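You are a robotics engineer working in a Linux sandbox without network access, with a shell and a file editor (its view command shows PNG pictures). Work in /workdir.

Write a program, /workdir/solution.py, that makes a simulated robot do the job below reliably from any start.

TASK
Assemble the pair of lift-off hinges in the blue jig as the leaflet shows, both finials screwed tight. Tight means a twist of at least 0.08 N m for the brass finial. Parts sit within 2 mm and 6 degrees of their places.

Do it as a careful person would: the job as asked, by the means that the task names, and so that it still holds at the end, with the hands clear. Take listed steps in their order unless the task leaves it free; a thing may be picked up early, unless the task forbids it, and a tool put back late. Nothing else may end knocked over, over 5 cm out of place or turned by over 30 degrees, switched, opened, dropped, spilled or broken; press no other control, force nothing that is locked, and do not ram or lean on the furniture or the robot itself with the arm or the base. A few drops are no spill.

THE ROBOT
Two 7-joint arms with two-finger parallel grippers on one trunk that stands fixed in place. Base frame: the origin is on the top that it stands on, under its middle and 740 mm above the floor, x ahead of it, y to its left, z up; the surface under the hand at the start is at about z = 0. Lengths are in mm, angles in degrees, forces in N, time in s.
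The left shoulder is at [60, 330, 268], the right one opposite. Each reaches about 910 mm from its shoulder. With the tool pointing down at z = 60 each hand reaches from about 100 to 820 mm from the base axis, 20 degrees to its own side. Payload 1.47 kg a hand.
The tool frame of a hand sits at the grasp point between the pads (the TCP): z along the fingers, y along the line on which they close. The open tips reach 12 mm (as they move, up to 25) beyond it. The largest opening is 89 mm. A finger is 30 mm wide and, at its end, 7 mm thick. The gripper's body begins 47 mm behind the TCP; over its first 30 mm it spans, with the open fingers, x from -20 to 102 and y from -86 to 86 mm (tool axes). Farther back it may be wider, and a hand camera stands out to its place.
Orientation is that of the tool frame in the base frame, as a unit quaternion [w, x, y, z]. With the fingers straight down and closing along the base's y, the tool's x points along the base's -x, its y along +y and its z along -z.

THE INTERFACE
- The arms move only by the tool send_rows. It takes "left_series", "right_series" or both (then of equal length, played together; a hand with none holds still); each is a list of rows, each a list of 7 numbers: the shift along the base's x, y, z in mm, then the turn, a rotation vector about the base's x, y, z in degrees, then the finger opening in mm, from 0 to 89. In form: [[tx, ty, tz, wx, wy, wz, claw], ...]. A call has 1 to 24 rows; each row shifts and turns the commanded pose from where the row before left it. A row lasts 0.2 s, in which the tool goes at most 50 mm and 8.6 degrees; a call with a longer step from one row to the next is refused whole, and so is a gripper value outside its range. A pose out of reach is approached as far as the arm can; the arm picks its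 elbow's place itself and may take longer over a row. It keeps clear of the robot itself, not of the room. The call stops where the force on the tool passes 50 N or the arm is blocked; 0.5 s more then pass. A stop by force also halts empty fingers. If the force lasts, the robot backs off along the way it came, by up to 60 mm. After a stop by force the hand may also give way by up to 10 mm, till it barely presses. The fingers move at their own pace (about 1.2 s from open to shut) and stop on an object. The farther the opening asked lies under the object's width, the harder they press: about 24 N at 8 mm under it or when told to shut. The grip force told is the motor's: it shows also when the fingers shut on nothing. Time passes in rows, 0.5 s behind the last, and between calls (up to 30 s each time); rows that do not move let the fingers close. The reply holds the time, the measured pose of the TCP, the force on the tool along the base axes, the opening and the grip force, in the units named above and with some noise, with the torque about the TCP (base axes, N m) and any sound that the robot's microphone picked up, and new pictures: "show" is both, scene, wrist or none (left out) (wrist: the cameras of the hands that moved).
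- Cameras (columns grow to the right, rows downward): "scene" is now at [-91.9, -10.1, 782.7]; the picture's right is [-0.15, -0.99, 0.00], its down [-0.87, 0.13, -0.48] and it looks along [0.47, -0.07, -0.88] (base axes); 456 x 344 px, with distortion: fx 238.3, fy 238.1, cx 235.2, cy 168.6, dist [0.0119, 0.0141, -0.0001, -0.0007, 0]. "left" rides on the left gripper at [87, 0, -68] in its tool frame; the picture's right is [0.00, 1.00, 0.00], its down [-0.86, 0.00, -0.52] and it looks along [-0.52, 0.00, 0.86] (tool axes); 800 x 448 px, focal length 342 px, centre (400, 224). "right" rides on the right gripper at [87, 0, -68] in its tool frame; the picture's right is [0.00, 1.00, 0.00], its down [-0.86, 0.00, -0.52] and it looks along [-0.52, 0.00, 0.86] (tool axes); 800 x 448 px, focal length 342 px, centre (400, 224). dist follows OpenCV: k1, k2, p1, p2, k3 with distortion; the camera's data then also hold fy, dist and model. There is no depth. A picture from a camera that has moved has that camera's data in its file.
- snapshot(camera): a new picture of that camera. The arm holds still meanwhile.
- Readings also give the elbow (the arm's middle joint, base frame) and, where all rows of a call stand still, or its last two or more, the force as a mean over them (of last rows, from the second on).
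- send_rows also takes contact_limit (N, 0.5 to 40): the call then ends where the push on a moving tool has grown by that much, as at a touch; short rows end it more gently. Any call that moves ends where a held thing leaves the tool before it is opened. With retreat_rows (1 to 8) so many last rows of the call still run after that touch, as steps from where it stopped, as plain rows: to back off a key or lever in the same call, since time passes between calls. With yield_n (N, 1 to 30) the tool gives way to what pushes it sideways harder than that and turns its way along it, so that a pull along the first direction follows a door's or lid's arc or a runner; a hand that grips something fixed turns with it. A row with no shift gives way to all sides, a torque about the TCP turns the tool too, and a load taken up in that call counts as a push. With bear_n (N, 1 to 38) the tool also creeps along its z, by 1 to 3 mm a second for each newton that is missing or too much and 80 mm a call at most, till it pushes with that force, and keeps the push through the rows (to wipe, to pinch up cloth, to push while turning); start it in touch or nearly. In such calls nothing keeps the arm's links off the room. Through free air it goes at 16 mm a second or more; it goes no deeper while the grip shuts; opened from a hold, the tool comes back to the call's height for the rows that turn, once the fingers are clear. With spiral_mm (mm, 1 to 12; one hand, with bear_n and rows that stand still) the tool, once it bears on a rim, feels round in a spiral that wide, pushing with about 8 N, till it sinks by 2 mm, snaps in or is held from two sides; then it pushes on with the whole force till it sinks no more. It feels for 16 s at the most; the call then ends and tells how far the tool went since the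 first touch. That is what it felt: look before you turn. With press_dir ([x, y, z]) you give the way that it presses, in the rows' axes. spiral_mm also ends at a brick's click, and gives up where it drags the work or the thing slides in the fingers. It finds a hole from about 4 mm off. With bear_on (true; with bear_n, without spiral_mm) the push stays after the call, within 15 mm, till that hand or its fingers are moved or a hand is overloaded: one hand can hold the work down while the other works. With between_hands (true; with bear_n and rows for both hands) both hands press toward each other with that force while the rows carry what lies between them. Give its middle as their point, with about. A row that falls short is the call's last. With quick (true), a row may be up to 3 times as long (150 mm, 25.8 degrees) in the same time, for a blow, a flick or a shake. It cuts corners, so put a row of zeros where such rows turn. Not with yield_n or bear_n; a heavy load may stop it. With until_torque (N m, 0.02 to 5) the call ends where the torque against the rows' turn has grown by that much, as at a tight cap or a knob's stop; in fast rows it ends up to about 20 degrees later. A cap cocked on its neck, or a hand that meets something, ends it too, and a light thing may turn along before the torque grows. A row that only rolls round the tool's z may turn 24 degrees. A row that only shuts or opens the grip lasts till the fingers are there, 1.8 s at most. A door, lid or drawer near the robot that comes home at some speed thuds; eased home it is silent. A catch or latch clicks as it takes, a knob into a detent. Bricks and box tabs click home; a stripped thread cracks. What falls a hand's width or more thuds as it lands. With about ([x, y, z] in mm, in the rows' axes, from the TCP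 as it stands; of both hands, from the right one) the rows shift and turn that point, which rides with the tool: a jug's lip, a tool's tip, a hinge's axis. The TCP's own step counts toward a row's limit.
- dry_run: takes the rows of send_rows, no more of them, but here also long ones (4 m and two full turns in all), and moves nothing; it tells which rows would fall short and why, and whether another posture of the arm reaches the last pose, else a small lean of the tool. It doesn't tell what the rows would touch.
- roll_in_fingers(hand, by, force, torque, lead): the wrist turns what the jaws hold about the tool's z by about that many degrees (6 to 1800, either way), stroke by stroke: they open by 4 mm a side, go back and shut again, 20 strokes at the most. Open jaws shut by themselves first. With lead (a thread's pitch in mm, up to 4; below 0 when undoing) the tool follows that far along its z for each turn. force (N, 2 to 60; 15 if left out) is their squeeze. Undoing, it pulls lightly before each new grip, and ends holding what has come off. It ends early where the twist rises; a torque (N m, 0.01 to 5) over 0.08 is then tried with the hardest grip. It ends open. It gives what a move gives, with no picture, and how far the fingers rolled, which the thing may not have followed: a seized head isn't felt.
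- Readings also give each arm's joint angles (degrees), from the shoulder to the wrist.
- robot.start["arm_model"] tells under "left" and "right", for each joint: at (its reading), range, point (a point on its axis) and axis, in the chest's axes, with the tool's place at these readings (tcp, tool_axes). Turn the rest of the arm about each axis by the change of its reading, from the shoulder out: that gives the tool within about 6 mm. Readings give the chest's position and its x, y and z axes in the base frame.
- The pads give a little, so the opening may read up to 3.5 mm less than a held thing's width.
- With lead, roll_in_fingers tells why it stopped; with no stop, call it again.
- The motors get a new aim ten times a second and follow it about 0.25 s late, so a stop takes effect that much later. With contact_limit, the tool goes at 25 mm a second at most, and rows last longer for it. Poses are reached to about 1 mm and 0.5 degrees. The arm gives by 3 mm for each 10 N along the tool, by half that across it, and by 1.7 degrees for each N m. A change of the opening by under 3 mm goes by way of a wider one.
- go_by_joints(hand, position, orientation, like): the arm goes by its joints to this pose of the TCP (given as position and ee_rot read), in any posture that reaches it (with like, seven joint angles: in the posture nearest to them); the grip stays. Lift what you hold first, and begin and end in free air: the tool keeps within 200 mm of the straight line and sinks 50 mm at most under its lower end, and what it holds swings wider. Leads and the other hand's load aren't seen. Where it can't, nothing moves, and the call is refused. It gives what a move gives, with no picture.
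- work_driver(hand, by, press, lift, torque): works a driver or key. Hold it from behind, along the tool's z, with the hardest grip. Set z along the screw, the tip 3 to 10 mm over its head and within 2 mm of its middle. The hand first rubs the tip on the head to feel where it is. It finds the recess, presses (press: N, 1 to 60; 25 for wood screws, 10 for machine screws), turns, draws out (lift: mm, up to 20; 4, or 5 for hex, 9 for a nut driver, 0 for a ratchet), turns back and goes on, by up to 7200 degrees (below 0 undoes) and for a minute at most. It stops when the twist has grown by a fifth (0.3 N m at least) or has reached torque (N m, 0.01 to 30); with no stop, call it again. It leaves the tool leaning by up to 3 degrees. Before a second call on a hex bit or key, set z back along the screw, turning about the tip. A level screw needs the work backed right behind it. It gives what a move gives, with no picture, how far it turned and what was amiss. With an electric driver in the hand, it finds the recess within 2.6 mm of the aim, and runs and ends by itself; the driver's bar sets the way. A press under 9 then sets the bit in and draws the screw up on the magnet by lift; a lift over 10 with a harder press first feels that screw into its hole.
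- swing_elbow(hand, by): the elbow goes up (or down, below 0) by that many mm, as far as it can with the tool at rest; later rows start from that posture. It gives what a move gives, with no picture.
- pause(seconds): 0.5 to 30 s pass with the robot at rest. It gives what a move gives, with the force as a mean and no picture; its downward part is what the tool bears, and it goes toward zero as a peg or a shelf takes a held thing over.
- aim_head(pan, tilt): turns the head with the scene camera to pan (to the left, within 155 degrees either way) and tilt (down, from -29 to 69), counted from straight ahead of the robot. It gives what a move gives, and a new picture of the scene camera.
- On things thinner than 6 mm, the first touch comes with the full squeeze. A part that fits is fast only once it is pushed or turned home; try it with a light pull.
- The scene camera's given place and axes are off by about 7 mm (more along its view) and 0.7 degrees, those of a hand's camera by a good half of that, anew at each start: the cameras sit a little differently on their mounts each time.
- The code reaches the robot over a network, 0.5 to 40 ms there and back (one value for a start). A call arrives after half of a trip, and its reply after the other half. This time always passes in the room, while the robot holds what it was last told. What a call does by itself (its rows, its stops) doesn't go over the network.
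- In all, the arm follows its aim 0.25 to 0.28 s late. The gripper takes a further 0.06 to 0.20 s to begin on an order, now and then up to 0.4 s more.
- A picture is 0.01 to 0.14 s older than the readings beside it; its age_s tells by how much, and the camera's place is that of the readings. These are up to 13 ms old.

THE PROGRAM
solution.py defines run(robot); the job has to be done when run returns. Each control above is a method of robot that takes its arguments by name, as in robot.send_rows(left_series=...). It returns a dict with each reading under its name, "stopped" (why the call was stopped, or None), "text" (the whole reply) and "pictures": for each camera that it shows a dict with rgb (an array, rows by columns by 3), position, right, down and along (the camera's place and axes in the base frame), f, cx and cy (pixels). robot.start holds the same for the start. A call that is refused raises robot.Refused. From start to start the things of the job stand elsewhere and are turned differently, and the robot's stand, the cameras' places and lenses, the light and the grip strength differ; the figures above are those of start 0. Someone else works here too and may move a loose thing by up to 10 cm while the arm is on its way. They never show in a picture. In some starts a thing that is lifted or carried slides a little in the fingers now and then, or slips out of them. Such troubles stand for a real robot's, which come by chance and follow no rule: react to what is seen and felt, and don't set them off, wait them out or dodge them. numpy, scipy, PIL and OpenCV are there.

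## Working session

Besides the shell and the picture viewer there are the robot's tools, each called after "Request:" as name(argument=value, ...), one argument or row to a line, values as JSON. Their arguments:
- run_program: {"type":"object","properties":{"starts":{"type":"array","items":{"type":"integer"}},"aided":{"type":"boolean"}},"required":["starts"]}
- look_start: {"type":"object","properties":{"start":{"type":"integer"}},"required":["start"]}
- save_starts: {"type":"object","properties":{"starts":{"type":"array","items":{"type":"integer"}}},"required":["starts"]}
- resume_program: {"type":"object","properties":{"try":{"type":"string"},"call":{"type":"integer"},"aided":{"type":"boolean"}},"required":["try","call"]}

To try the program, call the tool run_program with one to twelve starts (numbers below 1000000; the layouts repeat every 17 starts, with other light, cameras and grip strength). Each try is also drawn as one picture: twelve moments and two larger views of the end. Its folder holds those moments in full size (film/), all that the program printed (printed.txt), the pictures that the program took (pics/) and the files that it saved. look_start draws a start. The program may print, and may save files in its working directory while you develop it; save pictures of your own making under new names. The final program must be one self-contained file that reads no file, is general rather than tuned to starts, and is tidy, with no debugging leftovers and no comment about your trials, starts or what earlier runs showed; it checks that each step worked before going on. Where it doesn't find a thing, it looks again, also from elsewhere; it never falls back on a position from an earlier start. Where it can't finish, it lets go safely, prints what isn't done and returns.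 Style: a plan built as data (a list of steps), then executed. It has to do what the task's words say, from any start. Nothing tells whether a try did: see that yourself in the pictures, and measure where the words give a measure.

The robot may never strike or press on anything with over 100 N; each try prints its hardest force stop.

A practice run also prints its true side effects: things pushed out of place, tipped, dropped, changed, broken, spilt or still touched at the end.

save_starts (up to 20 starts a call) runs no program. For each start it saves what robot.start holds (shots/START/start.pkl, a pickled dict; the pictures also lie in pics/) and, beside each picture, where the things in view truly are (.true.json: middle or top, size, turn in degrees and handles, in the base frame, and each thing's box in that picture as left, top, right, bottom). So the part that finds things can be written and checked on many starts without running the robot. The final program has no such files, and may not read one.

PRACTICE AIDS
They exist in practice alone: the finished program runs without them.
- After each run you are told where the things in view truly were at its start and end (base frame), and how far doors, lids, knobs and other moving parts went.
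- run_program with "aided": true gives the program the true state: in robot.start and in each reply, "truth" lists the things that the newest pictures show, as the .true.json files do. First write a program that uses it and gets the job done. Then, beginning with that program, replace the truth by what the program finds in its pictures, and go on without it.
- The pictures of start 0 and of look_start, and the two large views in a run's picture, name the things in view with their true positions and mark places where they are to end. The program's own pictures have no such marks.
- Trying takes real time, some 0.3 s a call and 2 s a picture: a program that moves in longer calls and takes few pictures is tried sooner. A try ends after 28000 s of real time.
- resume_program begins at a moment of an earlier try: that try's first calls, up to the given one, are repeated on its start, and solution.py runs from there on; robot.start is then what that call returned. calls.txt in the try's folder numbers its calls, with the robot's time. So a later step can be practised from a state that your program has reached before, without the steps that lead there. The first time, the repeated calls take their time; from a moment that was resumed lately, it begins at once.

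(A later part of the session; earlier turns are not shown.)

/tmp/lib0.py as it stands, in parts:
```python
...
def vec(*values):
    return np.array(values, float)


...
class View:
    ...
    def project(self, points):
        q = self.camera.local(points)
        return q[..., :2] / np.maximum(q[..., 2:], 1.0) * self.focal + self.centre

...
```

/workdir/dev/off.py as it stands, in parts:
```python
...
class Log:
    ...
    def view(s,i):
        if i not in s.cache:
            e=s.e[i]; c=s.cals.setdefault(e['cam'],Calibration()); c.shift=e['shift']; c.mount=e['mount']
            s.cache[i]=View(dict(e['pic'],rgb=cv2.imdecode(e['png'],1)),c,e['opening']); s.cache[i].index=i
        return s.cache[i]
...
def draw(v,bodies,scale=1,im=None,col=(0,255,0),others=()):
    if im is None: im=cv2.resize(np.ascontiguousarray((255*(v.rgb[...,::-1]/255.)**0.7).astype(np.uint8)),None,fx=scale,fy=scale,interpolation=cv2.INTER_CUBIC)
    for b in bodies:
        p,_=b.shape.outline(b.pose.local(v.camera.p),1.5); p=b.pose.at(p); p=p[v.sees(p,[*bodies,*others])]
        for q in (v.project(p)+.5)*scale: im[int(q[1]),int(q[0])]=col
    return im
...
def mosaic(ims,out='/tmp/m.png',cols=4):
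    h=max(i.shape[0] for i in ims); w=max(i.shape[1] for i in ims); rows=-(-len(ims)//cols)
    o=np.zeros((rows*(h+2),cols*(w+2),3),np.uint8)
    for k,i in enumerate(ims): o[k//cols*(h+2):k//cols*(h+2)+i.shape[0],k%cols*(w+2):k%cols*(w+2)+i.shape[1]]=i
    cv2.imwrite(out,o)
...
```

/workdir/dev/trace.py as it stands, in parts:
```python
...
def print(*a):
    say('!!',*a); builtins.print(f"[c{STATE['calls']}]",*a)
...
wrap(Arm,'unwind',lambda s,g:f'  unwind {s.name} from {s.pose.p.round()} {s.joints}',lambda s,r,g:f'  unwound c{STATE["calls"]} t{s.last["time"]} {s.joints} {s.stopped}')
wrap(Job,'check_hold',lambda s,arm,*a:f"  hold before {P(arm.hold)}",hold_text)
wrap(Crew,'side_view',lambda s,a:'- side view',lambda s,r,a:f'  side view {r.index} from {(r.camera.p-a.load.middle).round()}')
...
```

Request:
run_program(
  starts=[35,37,38,39,40,41,42,43,45,46,48,50],
  aided=true,
)

```text
start 35: the program ran to its end; ended at 946 s after 816 calls; force stops 0; side effects: none; picture: runs/028_start35/film.png
truly, at the start (base frame, mm): frame leaf middle [300.0, 219.0, 58.0], turned 90.0 degrees; steel pivot pin middle [195.0, 175.0, 46.0], turned -90.0 degrees; door leaf middle [368.0, 160.0, 5.0], turned 28.0 degrees; frame leaf middle [300.0, -259.0, 58.0], turned -90.0 degrees; steel pivot pin middle [195.0, -215.0, 46.0], turned -90.0 degrees; door leaf middle [364.0, -393.0, 8.0], turned 58.0 degrees; brass finial middle [259.0, 332.0, 8.0], turned -92.0 degrees; brass finial middle [385.0, -366.0, 13.0], turned -16.0 degrees; leaflet middle [545.0, -12.0, 133.0], turned -85.0 degrees; grooved roller middle [260.0, 510.0, 9.0], turned -90.0 degrees; black bridge plate middle [350.0, 570.0, 21.0], turned -90.0 degrees
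truly, at the end (base frame, mm): frame leaf middle [300.0, 219.0, 58.0], turned 90.0 degrees; steel pivot pin middle [195.0, 175.0, 46.0], turned -90.0 degrees; brass bearing ring middle [206.0, 278.0, 27.0], turned 148.0 degrees; door leaf middle [368.0, 160.0, 5.0], turned 28.0 degrees; frame leaf middle [300.0, -259.0, 58.0], turned -90.0 degrees; steel pivot pin middle [195.0, -215.0, 46.0], turned -90.0 degrees; door leaf middle [364.0, -393.0, 8.0], turned 58.0 degrees; brass finial middle [405.0, 253.0, 8.0], turned 178.0 degrees; grooved roller middle [260.0, 510.0, 9.0], turned -90.0 degrees; black bridge plate middle [350.0, 570.0, 21.0], turned -90.0 degrees; grooved roller middle [260.0, 580.0, 9.0], turned -90.0 degrees; grooved roller middle [192.0, 615.0, 9.0], turned -90.0 degrees; grooved roller middle [260.0, 650.0, 9.0], turned -90.0 degrees; guide pillar middle [135.0, -720.0, 54.0], turned -90.0 degrees; hole punch middle [85.0, -720.0, 29.0], turned -90.0 degrees
[c87] make_room: the right finial has slipped out of the right hand
[c181] make_room: the right finial is nowhere to be seen
[c314] make_room: the right finial is nowhere to be seen
[c405] make_room: the right finial is nowhere to be seen
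[c497] make_room: the right finial is nowhere to be seen
[c630] make_room: the right finial is nowhere to be seen
[c722] make_room: the right finial is nowhere to be seen
[c814] make_room: the right finial is nowhere to be seen
[c814] Not done: make_room right finial, make_room left door leaf, make_room right door leaf, seat left frame leaf, seat right frame leaf, seat left pin, seat right pin, seat left ring, seat right ring, seat left door leaf, seat right door leaf, screw left finial, screw right finial, check left finial, check right finial
calls 816 pictures 232 real 969 cpu 151

start 37: the program ran to its end; ended at 758 s after 440 calls; force stops 0; side effects: none; picture: runs/028_start37/film.png
truly, at the start (base frame, mm): frame leaf middle [300.0, 169.0, 58.0], turned 90.0 degrees; door leaf middle [305.0, 72.0, 18.0], turned 102.0 degrees; frame leaf middle [300.0, -309.0, 58.0], turned -90.0 degrees; steel pivot pin middle [195.0, -265.0, 46.0], turned -90.0 degrees; door leaf middle [356.0, -177.0, 8.0], turned -120.0 degrees; brass finial middle [358.0, -55.0, 13.0], turned -140.0 degrees; brass finial middle [381.0, -281.0, 13.0], turned 69.0 degrees; leaflet middle [536.0, -124.0, 133.0], turned -86.0 degrees
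truly, at the end (base frame, mm): frame leaf middle [280.0, 17.0, 60.0], turned 89.0 degrees; door leaf middle [280.0, -20.0, 60.0], turned -89.0 degrees; frame leaf middle [280.0, -157.0, 60.0], turned -90.0 degrees; brass bearing ring middle [280.0, -137.0, 60.0], turned -5.0 degrees; door leaf middle [280.0, -120.0, 60.0], turned 91.0 degrees; brass finial middle [279.0, -4.0, 118.0], turned 116.0 degrees; brass finial middle [280.0, -136.0, 118.0], turned -79.0 degrees; grooved roller middle [260.0, 460.0, 9.0], turned -90.0 degrees; black bridge plate middle [350.0, 520.0, 21.0], turned -90.0 degrees; grooved roller middle [260.0, 530.0, 9.0], turned -90.0 degrees; grooved roller middle [192.0, 565.0, 9.0], turned -90.0 degrees; grooved roller middle [260.0, 600.0, 9.0], turned -90.0 degrees; guide pillar middle [135.0, -770.0, 54.0], turned -90.0 degrees; hole punch middle [85.0, -770.0, 29.0], turned -90.0 degrees; guide pillar middle [135.0, -830.0, 54.0], turned -90.0 degrees
calls 440 pictures 86 real 829 cpu 86

start 38: the program ran to its end; ended at 1046 s after 607 calls; force stops 0; side effects: none; picture: runs/028_start38/film.png
truly, at the start (base frame, mm): frame leaf middle [350.0, 319.0, 58.0], turned 90.0 degrees; steel pivot pin middle [245.0, 275.0, 46.0], turned -90.0 degrees; brass bearing ring middle [242.0, 336.0, 27.0], turned -177.0 degrees; door leaf middle [186.0, 260.0, 5.0], turned 30.0 degrees; frame leaf middle [350.0, -159.0, 58.0], turned -90.0 degrees; door leaf middle [425.0, 5.0, 5.0], turned 168.0 degrees; brass finial middle [200.0, 182.0, 13.0], turned -95.0 degrees; brass finial middle [439.0, -239.0, 13.0], turned 81.0 degrees; leaflet middle [579.0, 33.0, 133.0], turned -91.0 degrees
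truly, at the end (base frame, mm): frame leaf middle [330.0, 167.0, 60.0], turned 90.0 degrees; door leaf middle [330.0, 131.0, 60.0], turned -89.0 degrees; frame leaf middle [330.0, -7.0, 60.0], turned -90.0 degrees; brass bearing ring middle [330.0, 13.0, 60.0], turned -30.0 degrees; door leaf middle [330.0, 29.0, 60.0], turned 91.0 degrees; brass finial middle [330.0, 147.0, 118.0], turned 14.0 degrees; brass finial middle [330.0, 13.0, 118.0], turned -7.0 degrees; grooved roller middle [310.0, 610.0, 9.0], turned -90.0 degrees; grooved roller middle [242.0, 645.0, 9.0], turned -90.0 degrees; grooved roller middle [310.0, 680.0, 9.0], turned -90.0 degrees; black bridge plate middle [400.0, 670.0, 21.0], turned -90.0 degrees; guide pillar middle [185.0, -620.0, 54.0], turned -90.0 degrees; grooved roller middle [242.0, 715.0, 9.0], turned -90.0 degrees; grooved roller middle [310.0, 750.0, 9.0], turned -90.0 degrees; hole punch middle [135.0, -620.0, 29.0], turned -90.0 degrees; guide pillar middle [185.0, -680.0, 54.0], turned -90.0 degrees
[c233] seat: the fingers did not shut on the left ring as they should
[c415] screw: the left finial is not where it was
calls 607 pictures 111 real 1037 cpu 130

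start 39: the program ran to its end; ended at 1492 s after 865 calls; force stops 0; side effects: none; picture: runs/028_start39/film.png
truly, at the start (base frame, mm): frame leaf middle [350.0, 169.0, 58.0], turned 90.0 degrees; door leaf middle [215.0, 285.0, 5.0], turned -58.0 degrees; frame leaf middle [350.0, -309.0, 58.0], turned -90.0 degrees; door leaf middle [177.0, -425.0, 5.0], turned 137.0 degrees; brass finial middle [401.0, -329.0, 13.0], turned 118.0 degrees; leaflet middle [527.0, -65.0, 133.0], turned -99.0 degrees
truly, at the end (base frame, mm): frame leaf middle [330.0, 17.0, 60.0], turned 90.0 degrees; brass bearing ring middle [330.0, -4.0, 60.0], turned -160.0 degrees; door leaf middle [330.0, -20.0, 60.0], turned -89.0 degrees; frame leaf middle [330.0, -157.0, 60.0], turned -91.0 degrees; brass bearing ring middle [330.0, -136.0, 60.0], turned -62.0 degrees; door leaf middle [330.0, -120.0, 60.0], turned 90.0 degrees; brass finial middle [330.0, -4.0, 118.0], turned 56.0 degrees; brass finial middle [330.0, -136.0, 118.0], turned 37.0 degrees; grooved roller middle [310.0, 460.0, 9.0], turned -90.0 degrees; grooved roller middle [242.0, 495.0, 9.0], turned -90.0 degrees; grooved roller middle [310.0, 530.0, 9.0], turned -90.0 degrees; black bridge plate middle [400.0, 520.0, 21.0], turned -90.0 degrees; grooved roller middle [242.0, 565.0, 9.0], turned -90.0 degrees; grooved roller middle [310.0, 600.0, 9.0], turned -90.0 degrees; guide pillar middle [185.0, -770.0, 54.0], turned -90.0 degrees; hole punch middle [135.0, -770.0, 29.0], turned -90.0 degrees
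[c253] seat: no arm finds a way there
[c315] seat: no arm finds a way there
[c446] screw: the left finial is not where it was
[c564] screw: the left finial is not tight
[c638] screw: the right finial has slipped out of the right hand
[c662] screw: the right finial has slipped out of the right hand
[c793] screw: the right finial has slipped out of the left hand
calls 865 pictures 161 real 1358 cpu 252

start 40: the program ran to its end; ended at 402 s after 297 calls; force stops 0; side effects: none; picture: runs/028_start40/film.png
truly, at the start (base frame, mm): frame leaf middle [350.0, 119.0, 58.0], turned 90.0 degrees; door leaf middle [304.0, 231.0, 9.0], turned -18.0 degrees; frame leaf middle [350.0, -359.0, 58.0], turned -90.0 degrees; door leaf middle [421.0, -478.0, 9.0], turned 79.0 degrees; brass finial middle [405.0, -107.0, 13.0], turned -105.0 degrees; brass finial middle [328.0, -510.0, 13.0], turned -125.0 degrees; leaflet middle [571.0, -81.0, 133.0], turned -96.0 degrees
truly, at the end (base frame, mm): frame leaf middle [330.0, -34.0, 60.0], turned 90.0 degrees; steel pivot pin middle [245.0, 75.0, 46.0], turned -90.0 degrees; door leaf middle [154.0, -40.0, 5.0], turned 13.0 degrees; frame leaf middle [480.0, -341.0, 50.0], turned -179.0 degrees; steel pivot pin middle [245.0, -315.0, 46.0], turned -90.0 degrees; brass bearing ring middle [244.0, -347.0, 27.0], turned -95.0 degrees; door leaf middle [421.0, -478.0, 9.0], turned 79.0 degrees; brass finial middle [405.0, -107.0, 13.0], turned -105.0 degrees; brass finial middle [328.0, -510.0, 13.0], turned -125.0 degrees; grooved roller middle [310.0, 410.0, 9.0], turned -90.0 degrees; grooved roller middle [242.0, 445.0, 9.0], turned -90.0 degrees; grooved roller middle [310.0, 480.0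, 9.0], turned -90.0 degrees; black bridge plate middle [400.0, 470.0, 21.0], turned -90.0 degrees; grooved roller middle [242.0, 515.0, 9.0], turned -90.0 degrees; grooved roller middle [310.0, 550.0, 9.0], turned -90.0 degrees; guide pillar middle [185.0, -820.0, 54.0], turned -90.0 degrees
[c96] seat: the left frame leaf does not enter
[c111] seat: the left frame leaf does not enter
[c150] seat: the right frame leaf does not enter
[c165] seat: the right frame leaf does not enter
[c193] seat: the right frame leaf is not in its place
[c227] seat: the right frame leaf does not enter
[c242] seat: the right frame leaf does not enter
[c257] seat: the right frame leaf does not enter
[c272] seat: the right frame leaf does not enter
[c287] seat: the right frame leaf does not enter
[c287] Not done: seat right frame leaf, seat left pin, seat right pin, seat left ring, seat right ring, seat left door leaf, seat right door leaf, screw left finial, screw right finial, check left finial, check right finial
calls 297 pictures 60 real 562 cpu 86

start 41: the program ran to its end; ended at 851 s after 496 calls; force stops 0; side effects: none; picture: runs/028_start41/film.png
truly, at the start (base frame, mm): frame leaf middle [350.0, 319.0, 58.0], turned 90.0 degrees; door leaf middle [397.0, 212.0, 9.0], turned -154.0 degrees; frame leaf middle [350.0, -159.0, 58.0], turned -90.0 degrees; door leaf middle [234.0, -273.0, 5.0], turned 83.0 degrees; brass finial middle [382.0, 471.0, 13.0], turned -127.0 degrees; leaflet middle [531.0, 178.0, 133.0], turned -81.0 degrees; grooved roller middle [310.0, 610.0, 9.0], turned -90.0 degrees; black bridge plate middle [400.0, 670.0, 21.0], turned -90.0 degrees; grooved roller middle [310.0, 680.0, 9.0], turned -90.0 degrees; grooved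 roller middle [310.0, 750.0, 9.0], turned -90.0 degrees
truly, at the end (base frame, mm): frame leaf middle [330.0, 166.0, 60.0], turned 90.0 degrees; steel pivot pin middle [330.0, 145.0, 60.0], turned -91.0 degrees; brass bearing ring middle [329.0, 145.0, 60.0], turned -96.0 degrees; door leaf middle [398.0, 224.0, 5.0], turned -160.0 degrees; frame leaf middle [330.0, -7.0, 60.0], turned -91.0 degrees; door leaf middle [234.0, -273.0, 5.0], turned 83.0 degrees; brass finial middle [382.0, 471.0, 13.0], turned -127.0 degrees; grooved roller middle [310.0, 610.0, 9.0], turned -90.0 degrees; grooved roller middle [242.0, 645.0, 9.0], turned -90.0 degrees; grooved roller middle [310.0, 680.0, 9.0], turned -90.0 degrees; black bridge plate middle [400.0, 670.0, 21.0], turned -90.0 degrees; guide pillar middle [185.0, -620.0, 54.0], turned -90.0 degrees; grooved roller middle [242.0, 715.0, 9.0], turned -90.0 degrees; grooved roller middle [310.0, 750.0, 9.0], turned -90.0 degrees; hole punch middle [135.0, -620.0, 29.0], turned -90.0 degrees; guide pillar middle [185.0, -680.0, 54.0], turned -90.0 degrees
[c90] make_room: no arm finds a way there
[c104] make_room: no arm finds a way there
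[c145] make_room: no arm finds a way there
[c157] make_room: no arm finds a way there
[c195] seat: the left frame leaf does not enter
[c352] seat: no arm finds a way there
[c366] seat: no arm finds a way there
[c406] seat: no arm finds a way there
[c418] seat: no arm finds a way there
[c430] seat: no arm finds a way there
[c470] seat: no arm finds a way there
[c482] seat: no arm finds a way there
[c494] seat: no arm finds a way there
[c494] Not done: seat left door leaf, seat right door leaf, screw left finial, screw right finial, check left finial, check right finial
calls 496 pictures 114 real 1050 cpu 296

start 42: the program ran to its end; ended at 1076 s after 577 calls; force stops 0; side effects: none; picture: runs/028_start42/film.png
truly, at the start (base frame, mm): frame leaf middle [350.0, 169.0, 58.0], turned 90.0 degrees; steel pivot pin middle [245.0, 125.0, 46.0], turned -90.0 degrees; brass bearing ring middle [243.0, 200.0, 27.0], turned -98.0 degrees; door leaf middle [168.0, 94.0, 5.0], turned 142.0 degrees; frame leaf middle [350.0, -309.0, 58.0], turned -90.0 degrees; door leaf middle [433.0, -415.0, 5.0], turned -25.0 degrees; brass finial middle [443.0, 287.0, 13.0], turned -77.0 degrees; brass finial middle [444.0, -338.0, 8.0], turned 113.0 degrees; leaflet middle [535.0, -105.0, 133.0], turned -95.0 degrees; grooved roller middle [310.0, 460.0, 9.0], turned -90.0 degrees
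truly, at the end (base frame, mm): frame leaf middle [330.0, 17.0, 60.0], turned 90.0 degrees; door leaf middle [330.0, -20.0, 60.0], turned -90.0 degrees; frame leaf middle [330.0, -156.0, 60.0], turned -90.0 degrees; brass bearing ring middle [330.0, -135.0, 60.0], turned -25.0 degrees; door leaf middle [330.0, -120.0, 60.0], turned 90.0 degrees; brass finial middle [330.0, -136.0, 118.0], turned 14.0 degrees; grooved roller middle [310.0, 460.0, 9.0], turned -90.0 degrees; grooved roller middle [242.0, 495.0, 9.0], turned -90.0 degrees; grooved roller middle [310.0, 530.0, 9.0], turned -90.0 degrees; black bridge plate middle [400.0, 520.0, 21.0], turned -90.0 degrees; grooved roller middle [242.0, 565.0, 9.0], turned -90.0 degrees; grooved roller middle [310.0, 600.0, 9.0], turned -90.0 degrees; guide pillar middle [185.0, -770.0, 54.0], turned -90.0 degrees; hole punch middle [135.0, -770.0, 29.0], turned -90.0 degrees; guide pillar middle [185.0, -830.0, 54.0], turned -90.0 degrees; black thumb screw middle [83.0, -785.0, 28.0], turned -90.0 degrees
[c84] make_room: no arm finds a way there
[c156] make_room: stopped in row 1 (right hand): the held thing left the tool; the commanded pose is now the measured one
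calls 577 pictures 105 real 1084 cpu 176

start 43: the program ran to its end; ended at 834 s after 478 calls; force stops 0; side effects: none; picture: runs/028_start43/film.png
truly, at the start (base frame, mm): frame leaf middle [350.0, 219.0, 58.0], turned 90.0 degrees; steel pivot pin middle [245.0, 175.0, 46.0], turned -90.0 degrees; door leaf middle [269.0, 81.0, 9.0], turned 24.0 degrees; frame leaf middle [350.0, -259.0, 58.0], turned -90.0 degrees; steel pivot pin middle [245.0, -215.0, 46.0], turned -90.0 degrees; brass bearing ring middle [239.0, -245.0, 27.0], turned 165.0 degrees; door leaf middle [393.0, -59.0, 9.0], turned 45.0 degrees; brass finial middle [339.0, -417.0, 13.0], turned 50.0 degrees; leaflet middle [595.0, -96.0, 133.0], turned -91.0 degrees
truly, at the end (base frame, mm): frame leaf middle [330.0, 67.0, 60.0], turned 90.0 degrees; brass bearing ring middle [330.0, 46.0, 60.0], turned -150.0 degrees; door leaf middle [330.0, 30.0, 60.0], turned -89.0 degrees; frame leaf middle [330.0, -107.0, 60.0], turned -89.0 degrees; brass bearing ring middle [330.0, -86.0, 60.0], turned 165.0 degrees; door leaf middle [330.0, -70.0, 60.0], turned 91.0 degrees; brass finial middle [330.0, 46.0, 118.0], turned -46.0 degrees; brass finial middle [330.0, -86.0, 118.0], turned 38.0 degrees; grooved roller middle [310.0, 510.0, 9.0], turned -90.0 degrees; grooved roller middle [242.0, 545.0, 9.0], turned -90.0 degrees; grooved roller middle [310.0, 580.0, 9.0], turned -90.0 degrees; black bridge plate middle [400.0, 570.0, 21.0], turned -90.0 degrees; grooved roller middle [242.0, 615.0, 9.0], turned -90.0 degrees; guide pillar middle [185.0, -720.0, 54.0], turned -90.0 degrees; grooved roller middle [310.0, 650.0, 9.0], turned -90.0 degrees; hole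 punch middle [135.0, -720.0, 29.0], turned -90.0 degrees
[c57] make_room: the fingers did not shut on the left door leaf as they should
[c82] make_room: the fingers did not shut on the right door leaf as they should
calls 478 pictures 87 real 832 cpu 92

start 45: the program ran to its end; ended at 700 s after 438 calls; force stops 0; side effects: none; picture: runs/028_start45/film.png
truly, at the start (base frame, mm): frame leaf middle [350.0, 69.0, 58.0], turned 90.0 degrees; door leaf middle [419.0, 8.0, 7.0], turned -156.0 degrees; frame leaf middle [350.0, -409.0, 58.0], turned -90.0 degrees; steel pivot pin middle [245.0, -365.0, 46.0], turned -90.0 degrees; brass bearing ring middle [249.0, -413.0, 27.0], turned -93.0 degrees; door leaf middle [81.0, -449.0, 5.0], turned 67.0 degrees; brass finial middle [164.0, 158.0, 13.0], turned 28.0 degrees; brass finial middle [249.0, -282.0, 13.0], turned 149.0 degrees; guide pillar middle [185.0, -870.0, 54.0], turned -90.0 degrees; hole punch middle [135.0, -870.0, 29.0], turned -90.0 degrees; black thumb screw middle [83.0, -885.0, 28.0], turned -90.0 degrees; guide pillar middle [185.0, -930.0, 54.0], turned -90.0 degrees; hole punch middle [135.0, -920.0, 29.0], turned -90.0 degrees; leaflet middle [573.0, -288.0, 133.0], turned -93.0 degrees; hole punch middle [135.0, -970.0, 29.0], turned -90.0 degrees
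truly, at the end (base frame, mm): frame leaf middle [330.0, -83.0, 60.0], turned 90.0 degrees; brass bearing ring middle [330.0, -104.0, 60.0], turned -138.0 degrees; door leaf middle [330.0, -120.0, 60.0], turned -89.0 degrees; frame leaf middle [330.0, -257.0, 60.0], turned -90.0 degrees; steel pivot pin middle [330.0, -236.0, 60.0], turned -58.0 degrees; brass bearing ring middle [330.0, -236.0, 60.0], turned -46.0 degrees; door leaf middle [330.0, -220.0, 60.0], turned 91.0 degrees; brass finial middle [330.0, -104.0, 118.0], turned -120.0 degrees; brass finial middle [330.0, -236.0, 118.0], turned -15.0 degrees; grooved roller middle [310.0, 360.0, 9.0], turned -90.0 degrees; grooved roller middle [310.0, 430.0, 9.0], turned -90.0 degrees; grooved roller middle [242.0, 465.0, 9.0], turned -90.0 degrees; black bridge plate middle [400.0, 420.0, 21.0], turned -90.0 degrees; grooved roller middle [310.0, 500.0, 9.0], turned -90.0 degrees; leaflet middle [573.0, -288.0, 133.0], turned -93.0 degrees
[c315] seat: no arm finds a way there
calls 438 pictures 80 real 707 cpu 57

start 46: the program ran to its end; ended at 742 s after 418 calls; force stops 0; side effects: none; picture: runs/028_start46/film.png
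truly, at the start (base frame, mm): frame leaf middle [300.0, 269.0, 58.0], turned 90.0 degrees; steel pivot pin middle [195.0, 225.0, 46.0], turned -90.0 degrees; door leaf middle [177.0, 164.0, 5.0], turned -127.0 degrees; frame leaf middle [300.0, -209.0, 58.0], turned -90.0 degrees; steel pivot pin middle [195.0, -165.0, 46.0], turned -90.0 degrees; door leaf middle [373.0, -298.0, 7.0], turned -146.0 degrees; brass finial middle [343.0, -6.0, 13.0], turned -83.0 degrees; leaflet middle [524.0, 87.0, 133.0], turned -83.0 degrees; black bridge plate middle [350.0, 620.0, 21.0], turned -90.0 degrees
truly, at the end (base frame, mm): frame leaf middle [280.0, 117.0, 60.0], turned 90.0 degrees; brass bearing ring middle [280.0, 96.0, 60.0], turned -165.0 degrees; door leaf middle [280.0, 80.0, 60.0], turned -89.0 degrees; frame leaf middle [280.0, -57.0, 60.0], turned -90.0 degrees; brass bearing ring middle [280.0, -36.0, 60.0], turned 7.0 degrees; door leaf middle [280.0, -20.0, 60.0], turned 91.0 degrees; brass finial middle [280.0, 96.0, 118.0], turned -164.0 degrees; brass finial middle [281.0, -36.0, 118.0], turned -171.0 degrees; grooved roller middle [260.0, 560.0, 9.0], turned -90.0 degrees; black bridge plate middle [350.0, 620.0, 21.0], turned -90.0 degrees; grooved roller middle [192.0, 595.0, 9.0], turned -90.0 degrees; grooved roller middle [260.0, 630.0, 9.0], turned -90.0 degrees; grooved roller middle [192.0, 665.0, 9.0], turned -90.0 degrees; grooved roller middle [260.0, 700.0, 9.0], turned -90.0 degrees; guide pillar middle [135.0, -670.0, 54.0], turned -90.0 degrees; hole punch middle [85.0, -670.0, 29.0], turned -90.0 degrees
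calls 418 pictures 82 real 664 cpu 52

start 48: the program ran to its end; ended at 848 s after 476 calls; force stops 0; side effects: none; picture: runs/028_start48/film.png
truly, at the start (base frame, mm): frame leaf middle [300.0, 169.0, 58.0], turned 90.0 degrees; door leaf middle [360.0, 171.0, 5.0], turned 6.0 degrees; frame leaf middle [300.0, -309.0, 58.0], turned -90.0 degrees; door leaf middle [354.0, -468.0, 9.0], turned -131.0 degrees; leaflet middle [481.0, -165.0, 133.0], turned -94.0 degrees
truly, at the end (base frame, mm): frame leaf middle [280.0, 17.0, 60.0], turned 90.0 degrees; door leaf middle [280.0, -20.0, 60.0], turned -89.0 degrees; frame leaf middle [280.0, -157.0, 60.0], turned -90.0 degrees; brass bearing ring middle [280.0, -136.0, 60.0], turned 38.0 degrees; door leaf middle [280.0, -120.0, 60.0], turned 91.0 degrees; brass finial middle [280.0, -136.0, 118.0], turned 143.0 degrees; brass finial middle [280.0, -4.0, 118.0], turned -148.0 degrees; grooved roller middle [260.0, 460.0, 9.0], turned -90.0 degrees; black bridge plate middle [350.0, 520.0, 21.0], turned -90.0 degrees; grooved roller middle [260.0, 530.0, 9.0], turned -90.0 degrees; grooved roller middle [260.0, 600.0, 9.0], turned -90.0 degrees; guide pillar middle [135.0, -770.0, 54.0], turned -90.0 degrees; hole punch middle [85.0, -770.0, 29.0], turned -90.0 degrees; guide pillar middle [135.0, -830.0, 54.0], turned -90.0 degrees
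[c345] screw: the right finial is not where it was
calls 476 pictures 89 real 790 cpu 76

start 50: the program ran to its end; ended at 680 s after 376 calls; force stops 0; side effects: none; picture: runs/028_start50/film.png
truly, at the start (base frame, mm): frame leaf middle [350.0, 219.0, 58.0], turned 90.0 degrees; door leaf middle [438.0, 327.0, 5.0], turned 118.0 degrees; frame leaf middle [350.0, -259.0, 58.0], turned -90.0 degrees; door leaf middle [366.0, -411.0, 9.0], turned 111.0 degrees; brass finial middle [387.0, -284.0, 13.0], turned 10.0 degrees; leaflet middle [568.0, -120.0, 133.0], turned -91.0 degrees; grooved roller middle [310.0, 510.0, 9.0], turned -90.0 degrees; black bridge plate middle [400.0, 570.0, 21.0], turned -90.0 degrees; grooved roller middle [242.0, 545.0, 9.0], turned -90.0 degrees; grooved roller middle [310.0, 580.0, 9.0], turned -90.0 degrees
truly, at the end (base frame, mm): frame leaf middle [330.0, 67.0, 60.0], turned 90.0 degrees; brass bearing ring middle [330.0, 46.0, 60.0], turned -143.0 degrees; door leaf middle [330.0, 30.0, 60.0], turned -89.0 degrees; frame leaf middle [330.0, -107.0, 60.0], turned -90.0 degrees; brass bearing ring middle [330.0, -86.0, 60.0], turned -71.0 degrees; door leaf middle [330.0, -70.0, 60.0], turned 91.0 degrees; brass finial middle [330.0, 46.0, 118.0], turned -44.0 degrees; brass finial middle [330.0, -86.0, 118.0], turned -78.0 degrees; grooved roller middle [310.0, 510.0, 9.0], turned -90.0 degrees; grooved roller middle [242.0, 545.0, 9.0], turned -90.0 degrees; grooved roller middle [310.0, 580.0, 9.0], turned -90.0 degrees; black bridge plate middle [400.0, 570.0, 21.0], turned -90.0 degrees; grooved roller middle [242.0, 615.0, 9.0], turned -90.0 degrees; guide pillar middle [185.0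, -720.0, 54.0], turned -90.0 degrees; grooved roller middle [310.0, 650.0, 9.0], turned -90.0 degrees; hole punch middle [135.0, -720.0, 29.0], turned -90.0 degrees
calls 376 pictures 75 real 633 cpu 47
```

```bash
cd /workdir && cat > dev/tc.sh <<'E'
# tc.sh run from to: all the trace between two calls
awk -v a=$2 -v b=$3 '{ if (match($0,/^   c[0-9]+ /)) c=substr($0,5,RLENGTH-5)+0; if (c>=a && c<=b) print }' /workdir/runs/$1/trace.txt | grep -v "hold before" | sed "${F:-s/ F\[[^]]*\]//}; ${J:-s/ j\[[^]]*\]//}; s/([0-9.]*s)//; s/\.0\([],]\)/\1/g; s/  */ /g; s/ t[0-9.]* n/ n/" | uniq -c | sed 's/^ *1 //; s/^ *//' | cut -c1-${W:-170}
E
F='s/xx//' sh dev/tc.sh 028_start35 42 112
```

```text
c42 r n8 p[ 235.6 -276.1 190.4] y255 l20 e[-1.9 0.1 0.4] F[-0.6, 0.5, -0.9] w88.6 
c43 view 12
jig [279.7 -20.3 0. ] r[ 0. 0. -0.] [0.79, 0.74, 0.75, 0.8, 0.83] [-1.33 -0.04 -4.4 -0.18 0.39 -0.12] [-0.87 -4.88 1.26 -0.22 -0.34 0.4 ] 
leaflet [448.8 -20.6 4.9] r[-1.2 29.5 4.8] 
judge [3, 6, 2, 4, 1] frame leaf mid [300.1 218.9 58.4] tilt 0.3 az 51 sup 0.69 merit 0.57 moved [0.2 0.2 0.4]
recognise True frame leaf mid [300.1 218.9 58.4] tilt 0.3 az 51 | true [300, 219, 58] yaw 90.0 tilt 0 
judge [9, 12, 8, 10, 7] frame leaf mid [ 299.7 -259.3 57.9] tilt 0.4 az -69 sup 0.76 merit 0.55 moved [ 0.1 -0. -0.1]
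recognise True frame leaf mid [ 299.7 -259.3 57.9] tilt 0.4 az -69 | true [300, -259, 58] yaw -90.0 tilt 0 
judge [2, 3, 6, 5, 4] pin mid [195. 175. 46.] tilt 0.1 az -13 sup 0.75 merit 0.46 moved [ 0.2 0.3 -0. ]
recognise True pin mid [195. 175. 46.] tilt 0.1 az -13 | true [195, 175, 46] yaw -90.0 tilt 0 
judge [8, 9, 12, 11, 10] pin mid [ 194.8 -214.8 45.9] tilt 0.3 az -97 sup 0.79 merit 0.46 moved [ 0.2 0.4 -0.1]
recognise True pin mid [ 194.8 -214.8 45.9] tilt 0.3 az -97 | true [195, -215, 46] yaw -90.0 tilt 0 
spot [207. 278. 27.] [6, 3, 2, 1, 4] ring mid [206. 277.9 27.6] tilt 0.0 az 3 sup 0.74 merit 0.68
recognise True ring mid [206. 277.9 27.6] tilt 0.0 az 3 | true [206, 278, 27] yaw 148.0 tilt 0 
spot [ 200. -260. 26.] [9, 12, 8, 7, 11] ring mid [ 199.4 -259.6 27.6] tilt 0.0 az 38 sup 0.87 merit 0.68
recognise True ring mid [ 199.4 -259.6 27.6] tilt 0.0 az 38 | true [200, -260, 27] yaw -85.0 tilt 0 
spot [368. 151. 19.] [3, 2, 4, 1, 11] door leaf mid [367.5 159.4 6.1] tilt 90.1 az -62 sup 0.73 merit 0.72
spot [ 367. -388. 19.] [12, 9, 10, 7, 8] door leaf mid [ 363.9 -392.9 8.6] tilt 93.5 az -33 sup 0.79 merit 0.76
recognise True door leaf mid [ 363.9 -392.9 8.6] tilt 93.5 az -33 | true [364, -393, 8] yaw 58.0 tilt 93 
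spot [368. 151. 19.] [3, 2, 4, 1, 11] door leaf mid [367.5 159.4 6.1] tilt 90.1 az -62 sup 0.73 merit 0.72
recognise True door leaf mid [367.5 159.4 6.1] tilt 90.1 az -62 | true [368, 160, 5] yaw 28.0 tilt 90 
spot [ 380. -364. 24.] [9, 12, 10, 8, 7] finial mid [ 384.8 -366.5 13.3] tilt 0.0 az 139 sup 0.85 merit 0.80
spot [260. 334. 10.] [6, 3, 1, 4, 11] finial mid [258.8 332.7 8.3] tilt 90.0 az 178 sup 0.78 merit 0.71
recognise True finial mid [ 384.8 -366.5 13.3] tilt 0.0 az 139 | true [385, -366, 13] yaw -16.0 tilt 0 
spot [260. 334. 10.] [6, 3, 1, 4, 11] finial mid [258.8 332.7 8.3] tilt 90.0 az 178 sup 0.78 merit 0.71
recognise True finial mid [258.8 332.7 8.3] tilt 90.0 az 178 | true [259, 332, 8] yaw -92.0 tilt 90 
=== make_room ['left finial'] c43 real 117
- take
c45 r n23 p[ 280. -450.1 320.1] y90 l0 e[0. 0.2 0.1] F[0.3, 0.4, 0.2] w88.6 
c47 l n1 p[280. 409.7 319.8] y90 l0 e[ 0. 0.7 -0.2] F[0.1, -0.1, 0.1] w33.7 
c48 l n16 p[251.4 333.9 73.8] y178 l9 e[-1.5 1. 1.2] F[0.1, -0.4, -0.2] w33.7 
approach left use 3 cost 1.5 open 34 stroke None room 6.9 
c49 view 13
judge [13] finial mid [258.8 331.8 8.3] tilt 90.0 az 179 sup 0.84 merit 0.81 moved [-0. -0.9 0. ]
c50 l n6 p[252.4 333.1 45.6] y178 l9 e[-0.5 1.2 -0. ] F[0.2, -0.8, 1.2] w33.7 7 
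c51 l n3 p[252.1 331.3 34. ] y178 l9 e[-0.8 -0.6 0.4] F[-0.2, -0.1, -0.3] w33.7 7 
c52 l n7 p[252.7 332.2 26.7] y178 l8 e[-0.2 0.3 3.1] F[-0.4, 0.2, 0.7] w33.7 6 TOUCH 
c53 l n1 p[251.4 331.3 26.8] y178 l8 e[-1.3 -0.9 -0.2] F[-0.4, -0.1, 0.5] w33.7 
clasp left use 3 cost 1.52 hold [21.9 -0. 16.3] r[-62.5 -63. 72.6]
c54 l n1 p[251.7 331.5 27.3] y178 l8 e[-1. -0.7 0.3] F[-0.5, 1.2, 1.1] w16.9 
c55 l n7 p[252.6 332.6 62.8] y178 l8 e[-0.1 0.4 0.8] F[0.1, 0.1, -0.4] w16.9 20 
- set_down
c57 l n18 p[406.1 262.2 52.6] y88 l9 e[1.1 0.4 0.3] F[0.4, -0.2, -0.5] w16.4 
c58 l n5 p[405.2 260. 32.9] y88 l9 e[ 0.2 -1.8 -0.4] F[-0.4, -0.3, 0.1] w16.4 3 
c59 l n16 p[405.6 260. 28.3] y88 l9 e[ 0.6 -1.8 11. ] F[0.4, 0.5, -0.1] w16.4 2.5 TOUCH 
c60 l n1 p[405.6 260. 28.3] y88 l9 e[0. 0. 0.] F[0.4, -0.3, 0.5] w30.3 
c61 l n7 p[404.4 260.5 63.2] y88 l9 e[-1.2 0.5 -0.1] F[-0.2, 0.4, 0] w30.3 7 
- find left finial
c62 l n4 p[403.7 261.9 155.2] y88 l9 e[-1.9 1.9 0.4] F[0.3, -0.7, -0.1] w30.3 
c63 l n1 p[403.9 261.8 155.3] y88 l9 e[-1.7 1.8 0.5] F[0, -0.3, -0.7] w88.4 
c65 l n11 p[386.5 264.5 99.7] y150 l0 e[-1.1 1.2 -0.3] F[-0.2, 0.9, 1] w88.4 
c66 view 14
c68 l n16 p[406.4 254.9 100.6] y240 l15 e[0.1 0.3 0.6] F[0.6, 0, 0.4] w88.4 
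c69 view 15
c72 l n27 p[402.9 251.4 99.3] y60 l15 e[-1.6 0. -0.7] F[-0.2, -0.4, 1] w88.4 
c73 view 16
judge [16, 15, 14] finial mid [405.7 253. 8.2] tilt 89.8 az 88 sup 0.61 merit 0.57 moved [ 0.3 0. -1.1]
spot [406. 255. 8.] [15, 16, 14] finial mid [405.7 253. 8.3] tilt 90.0 az 89 sup 0.59 merit 0.55
recognise True finial mid [405.7 253. 8.2] tilt 89.8 az 88 | true [405, 253, 8] yaw 178.0 tilt 90 
=== make_room ['right finial'] c73 real 315
- take
c74 l n2 p[402.4 252.9 144.5] y60 l15 e[-2.1 1.5 0.9] F[0.8, 0.4, 0.1] w88.4 
c76 l n9 p[278.1 409.3 317.4] y90 l0 e[-1.9 -0.4 -2.6] F[0.5, -0.4, -0.4] w88.4 
c78 r n1 p[ 280. -449.8 320. ] y90 l0 e[0. 0.5 0. ] F[-0.5, 0, -0.9] w33.1 
c79 r n11 p[ 385.2 -367.2 80.2] y150 l0 e[ 0.4 -0.7 1.2] F[-1, 1.6, 0.4] w33.1 
approach right use 0 cost 0.0 open 34 stroke None room 5.4 
c80 view 17
judge [17] finial mid [ 384.9 -366.4 13.3] tilt 0.0 az 113 sup 0.81 merit 0.41 moved [0.1 0.2 0. ]
c81 r n6 p[ 384.1 -366.3 52.9] y150 l0 e[-0.8 0.1 0.9] F[-0.4, 0.7, 0] w33.1 7 
c82 r n3 p[ 385.3 -365.6 39.5] y150 l0 e[ 0.4 0.8 -0.5] F[0.6, 0.3, -0.3] w33.1 7 
c83 r n4 p[ 384.9 -365.5 35. ] y150 l0 e[-0. 0.9 1. ] F[-0.1, 0, 0.2] w33.1 6 
clasp right use 0 cost 0.00 hold [ 0. 0. 34.] r[ 0. 180. 0.]
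c84 r n1 p[ 385.2 -365.6 34.3] y150 l0 e[0.3 0.8 0.3] F[0.9, 0.1, -0.6] w17.0 
c85 view 18
hold after [-0.8 0. 34.3] r[ 0. 179.7 -0. ] [18] sup 0.80 mid [ 384.7 -366. 13.3] tilt 0.2 | true [385, -366, 13] yaw -16.0 tilt 0 
c87 r n1 p[ 385.2 -366.6 69.4] y150 l0 e[ 0.3 -0.2 0.4] F[-0.4, -0.6, 0.3] w29.9 
c87 r n7 p[ 385.2 -366.6 69.4] y150 l0 e[ 0.3 -0.2 0.4] F[-0.4, -0.6, 0.3] w29.9 20 
!! make_room: the right finial has slipped out of the right hand
- find right finial
c88 r n4 p[ 383.2 -365.6 154.6] y150 l0 e[-1.7 0.8 1.9] F[0.4, -0.2, -0.1] w29.9 
c89 r n1 p[ 383.4 -365.5 154.5] y150 l0 e[-1.5 0.9 1.8] F[0.5, 0.5, 0.7] w88.8 
c91 r n7 p[ 363.5 -365. 100.4] y180 l0 e[-0.2 1. 0.4] F[0.6, 0.4, 0.7] w88.8 
c92 view 19
c94 r n16 p[ 383.7 -362.1 100.4] y90 l15 e[-0.9 2.6 0.4] F[-0.1, 0.3, -0.1] w88.8 
c95 view 20
c98 r n27 p[ 384.4 -368.7 100.5] y270 l15 e[-0.2 -1.4 0.5] F[-0.1, -0.5, 0.7] w88.8 
c99 view 21
judge [21, 20, 19] finial mid [ 385.2 -365.8 9.1] tilt 0.3 az 37 sup 0.15 merit 0.07 moved [ 0.6 0.2 -0.9]
recognise False finial mid [ 384.6 -366. 10. ] tilt 0.3 az 31 | true [632, -225, 8] yaw -148.0 tilt 90 
c100 r n2 p[ 384.1 -366.9 144.9] y270 l15 e[-0.5 0.4 1.3] F[0.1, -0.3, -0.2] w88.8 
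c103 r n25 p[ 280.3 -450.8 320.9] y90 l0 e[ 0.3 -0.5 0.9] F[-0.4, -1, 0.3] w88.8 
c105 l n6 p[238.9 345.9 280.4] y90 l25 e[-1. 1. 0.4] F[0, 0.2, 0.4] w88.4 
c106 view 22
c108 l n9 p[284.4 127.4 172.5] y50 l12 e[-0.8 -0.6 -2.5] F[0.7, -0.4, 1] w88.4 
c109 view 23
c111 l n13 p[270.7 225.4 170.2] y135 l10 e[-0.9 1.9 0.2] F[0.7, -1.4, 0.3] w88.4 
c112 view 24
```

View /workdir/runs/028_start35/film.png

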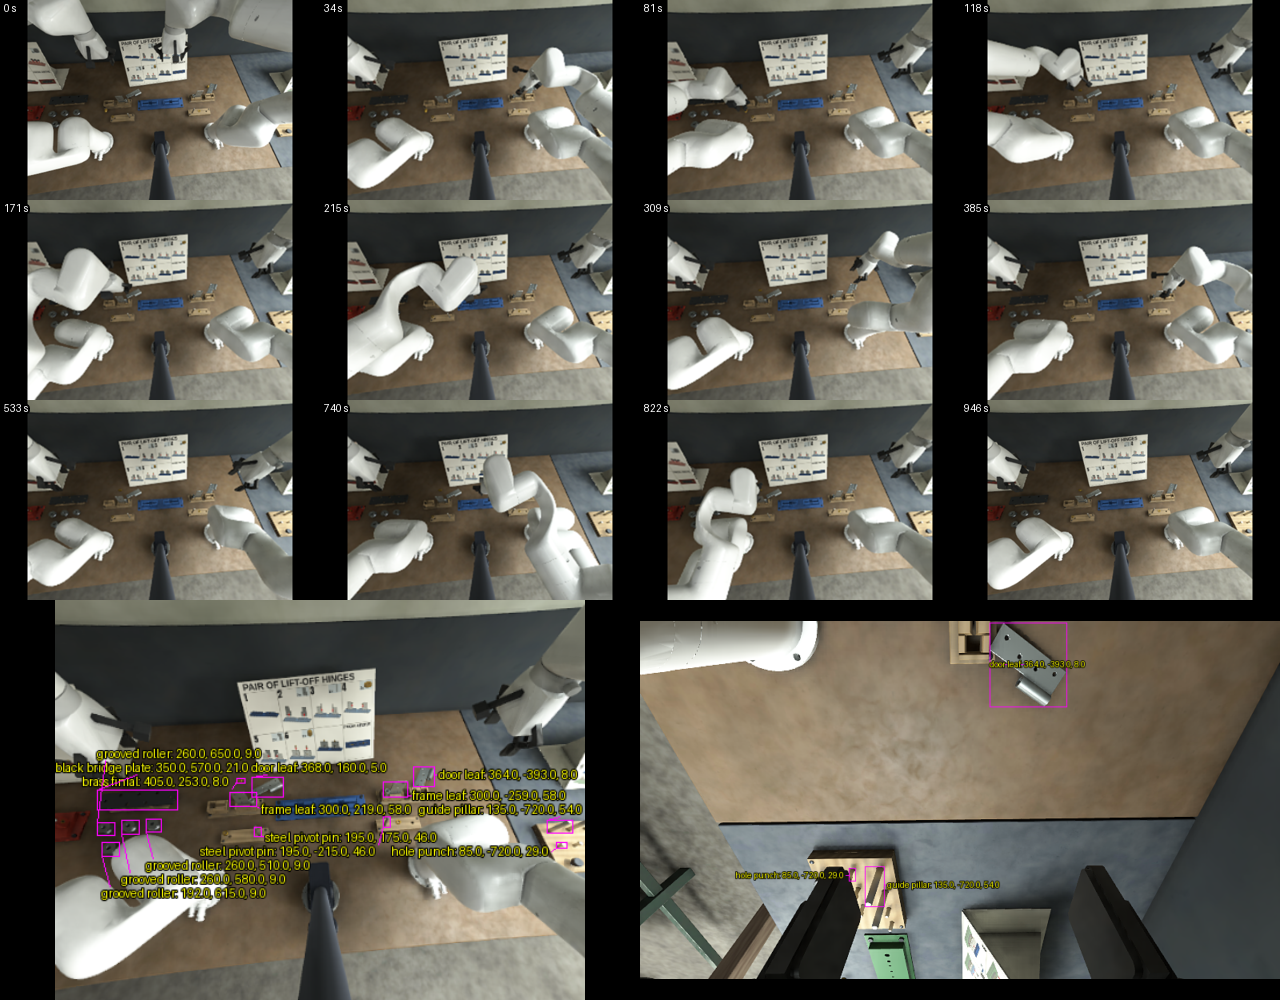

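```bash
cd /workdir/dev && cat > h2.py <<'E'
from off import *
L=Log('028_start35')
last=None
for i,e in enumerate(L.e):
    T=[(t['centre'],t['yaw'],t['tilt']) for t in e['truth'] if 'finial' in t['name'] and t['centre'][1]<100]
    if T and T!=last: print(i,e['call'],T); last=T
for i in (19,20,21): print(L.view(i).project(vec(632,-225,8)))
mosaic([draw(L.view(i),[]) for i in (19,21,28,29)],cols=2)
E
python3 h2.py; sed -n '85,88p' ../runs/028_start35/calls.txt
```

```text
0 5 [([385.0, -366.0, 13.0], -16.0, 0)]
19 92 [([632.0, -225.0, 8.0], -148.0, 90)]
[ -749.62 -1678.91]
[1698.43 -403.48]
[ 89.64 322.62]
85 134.5 s snapshot
86 136.4 s send_rows
87 137.8 s send_rows
88 139.1 s send_rows
```

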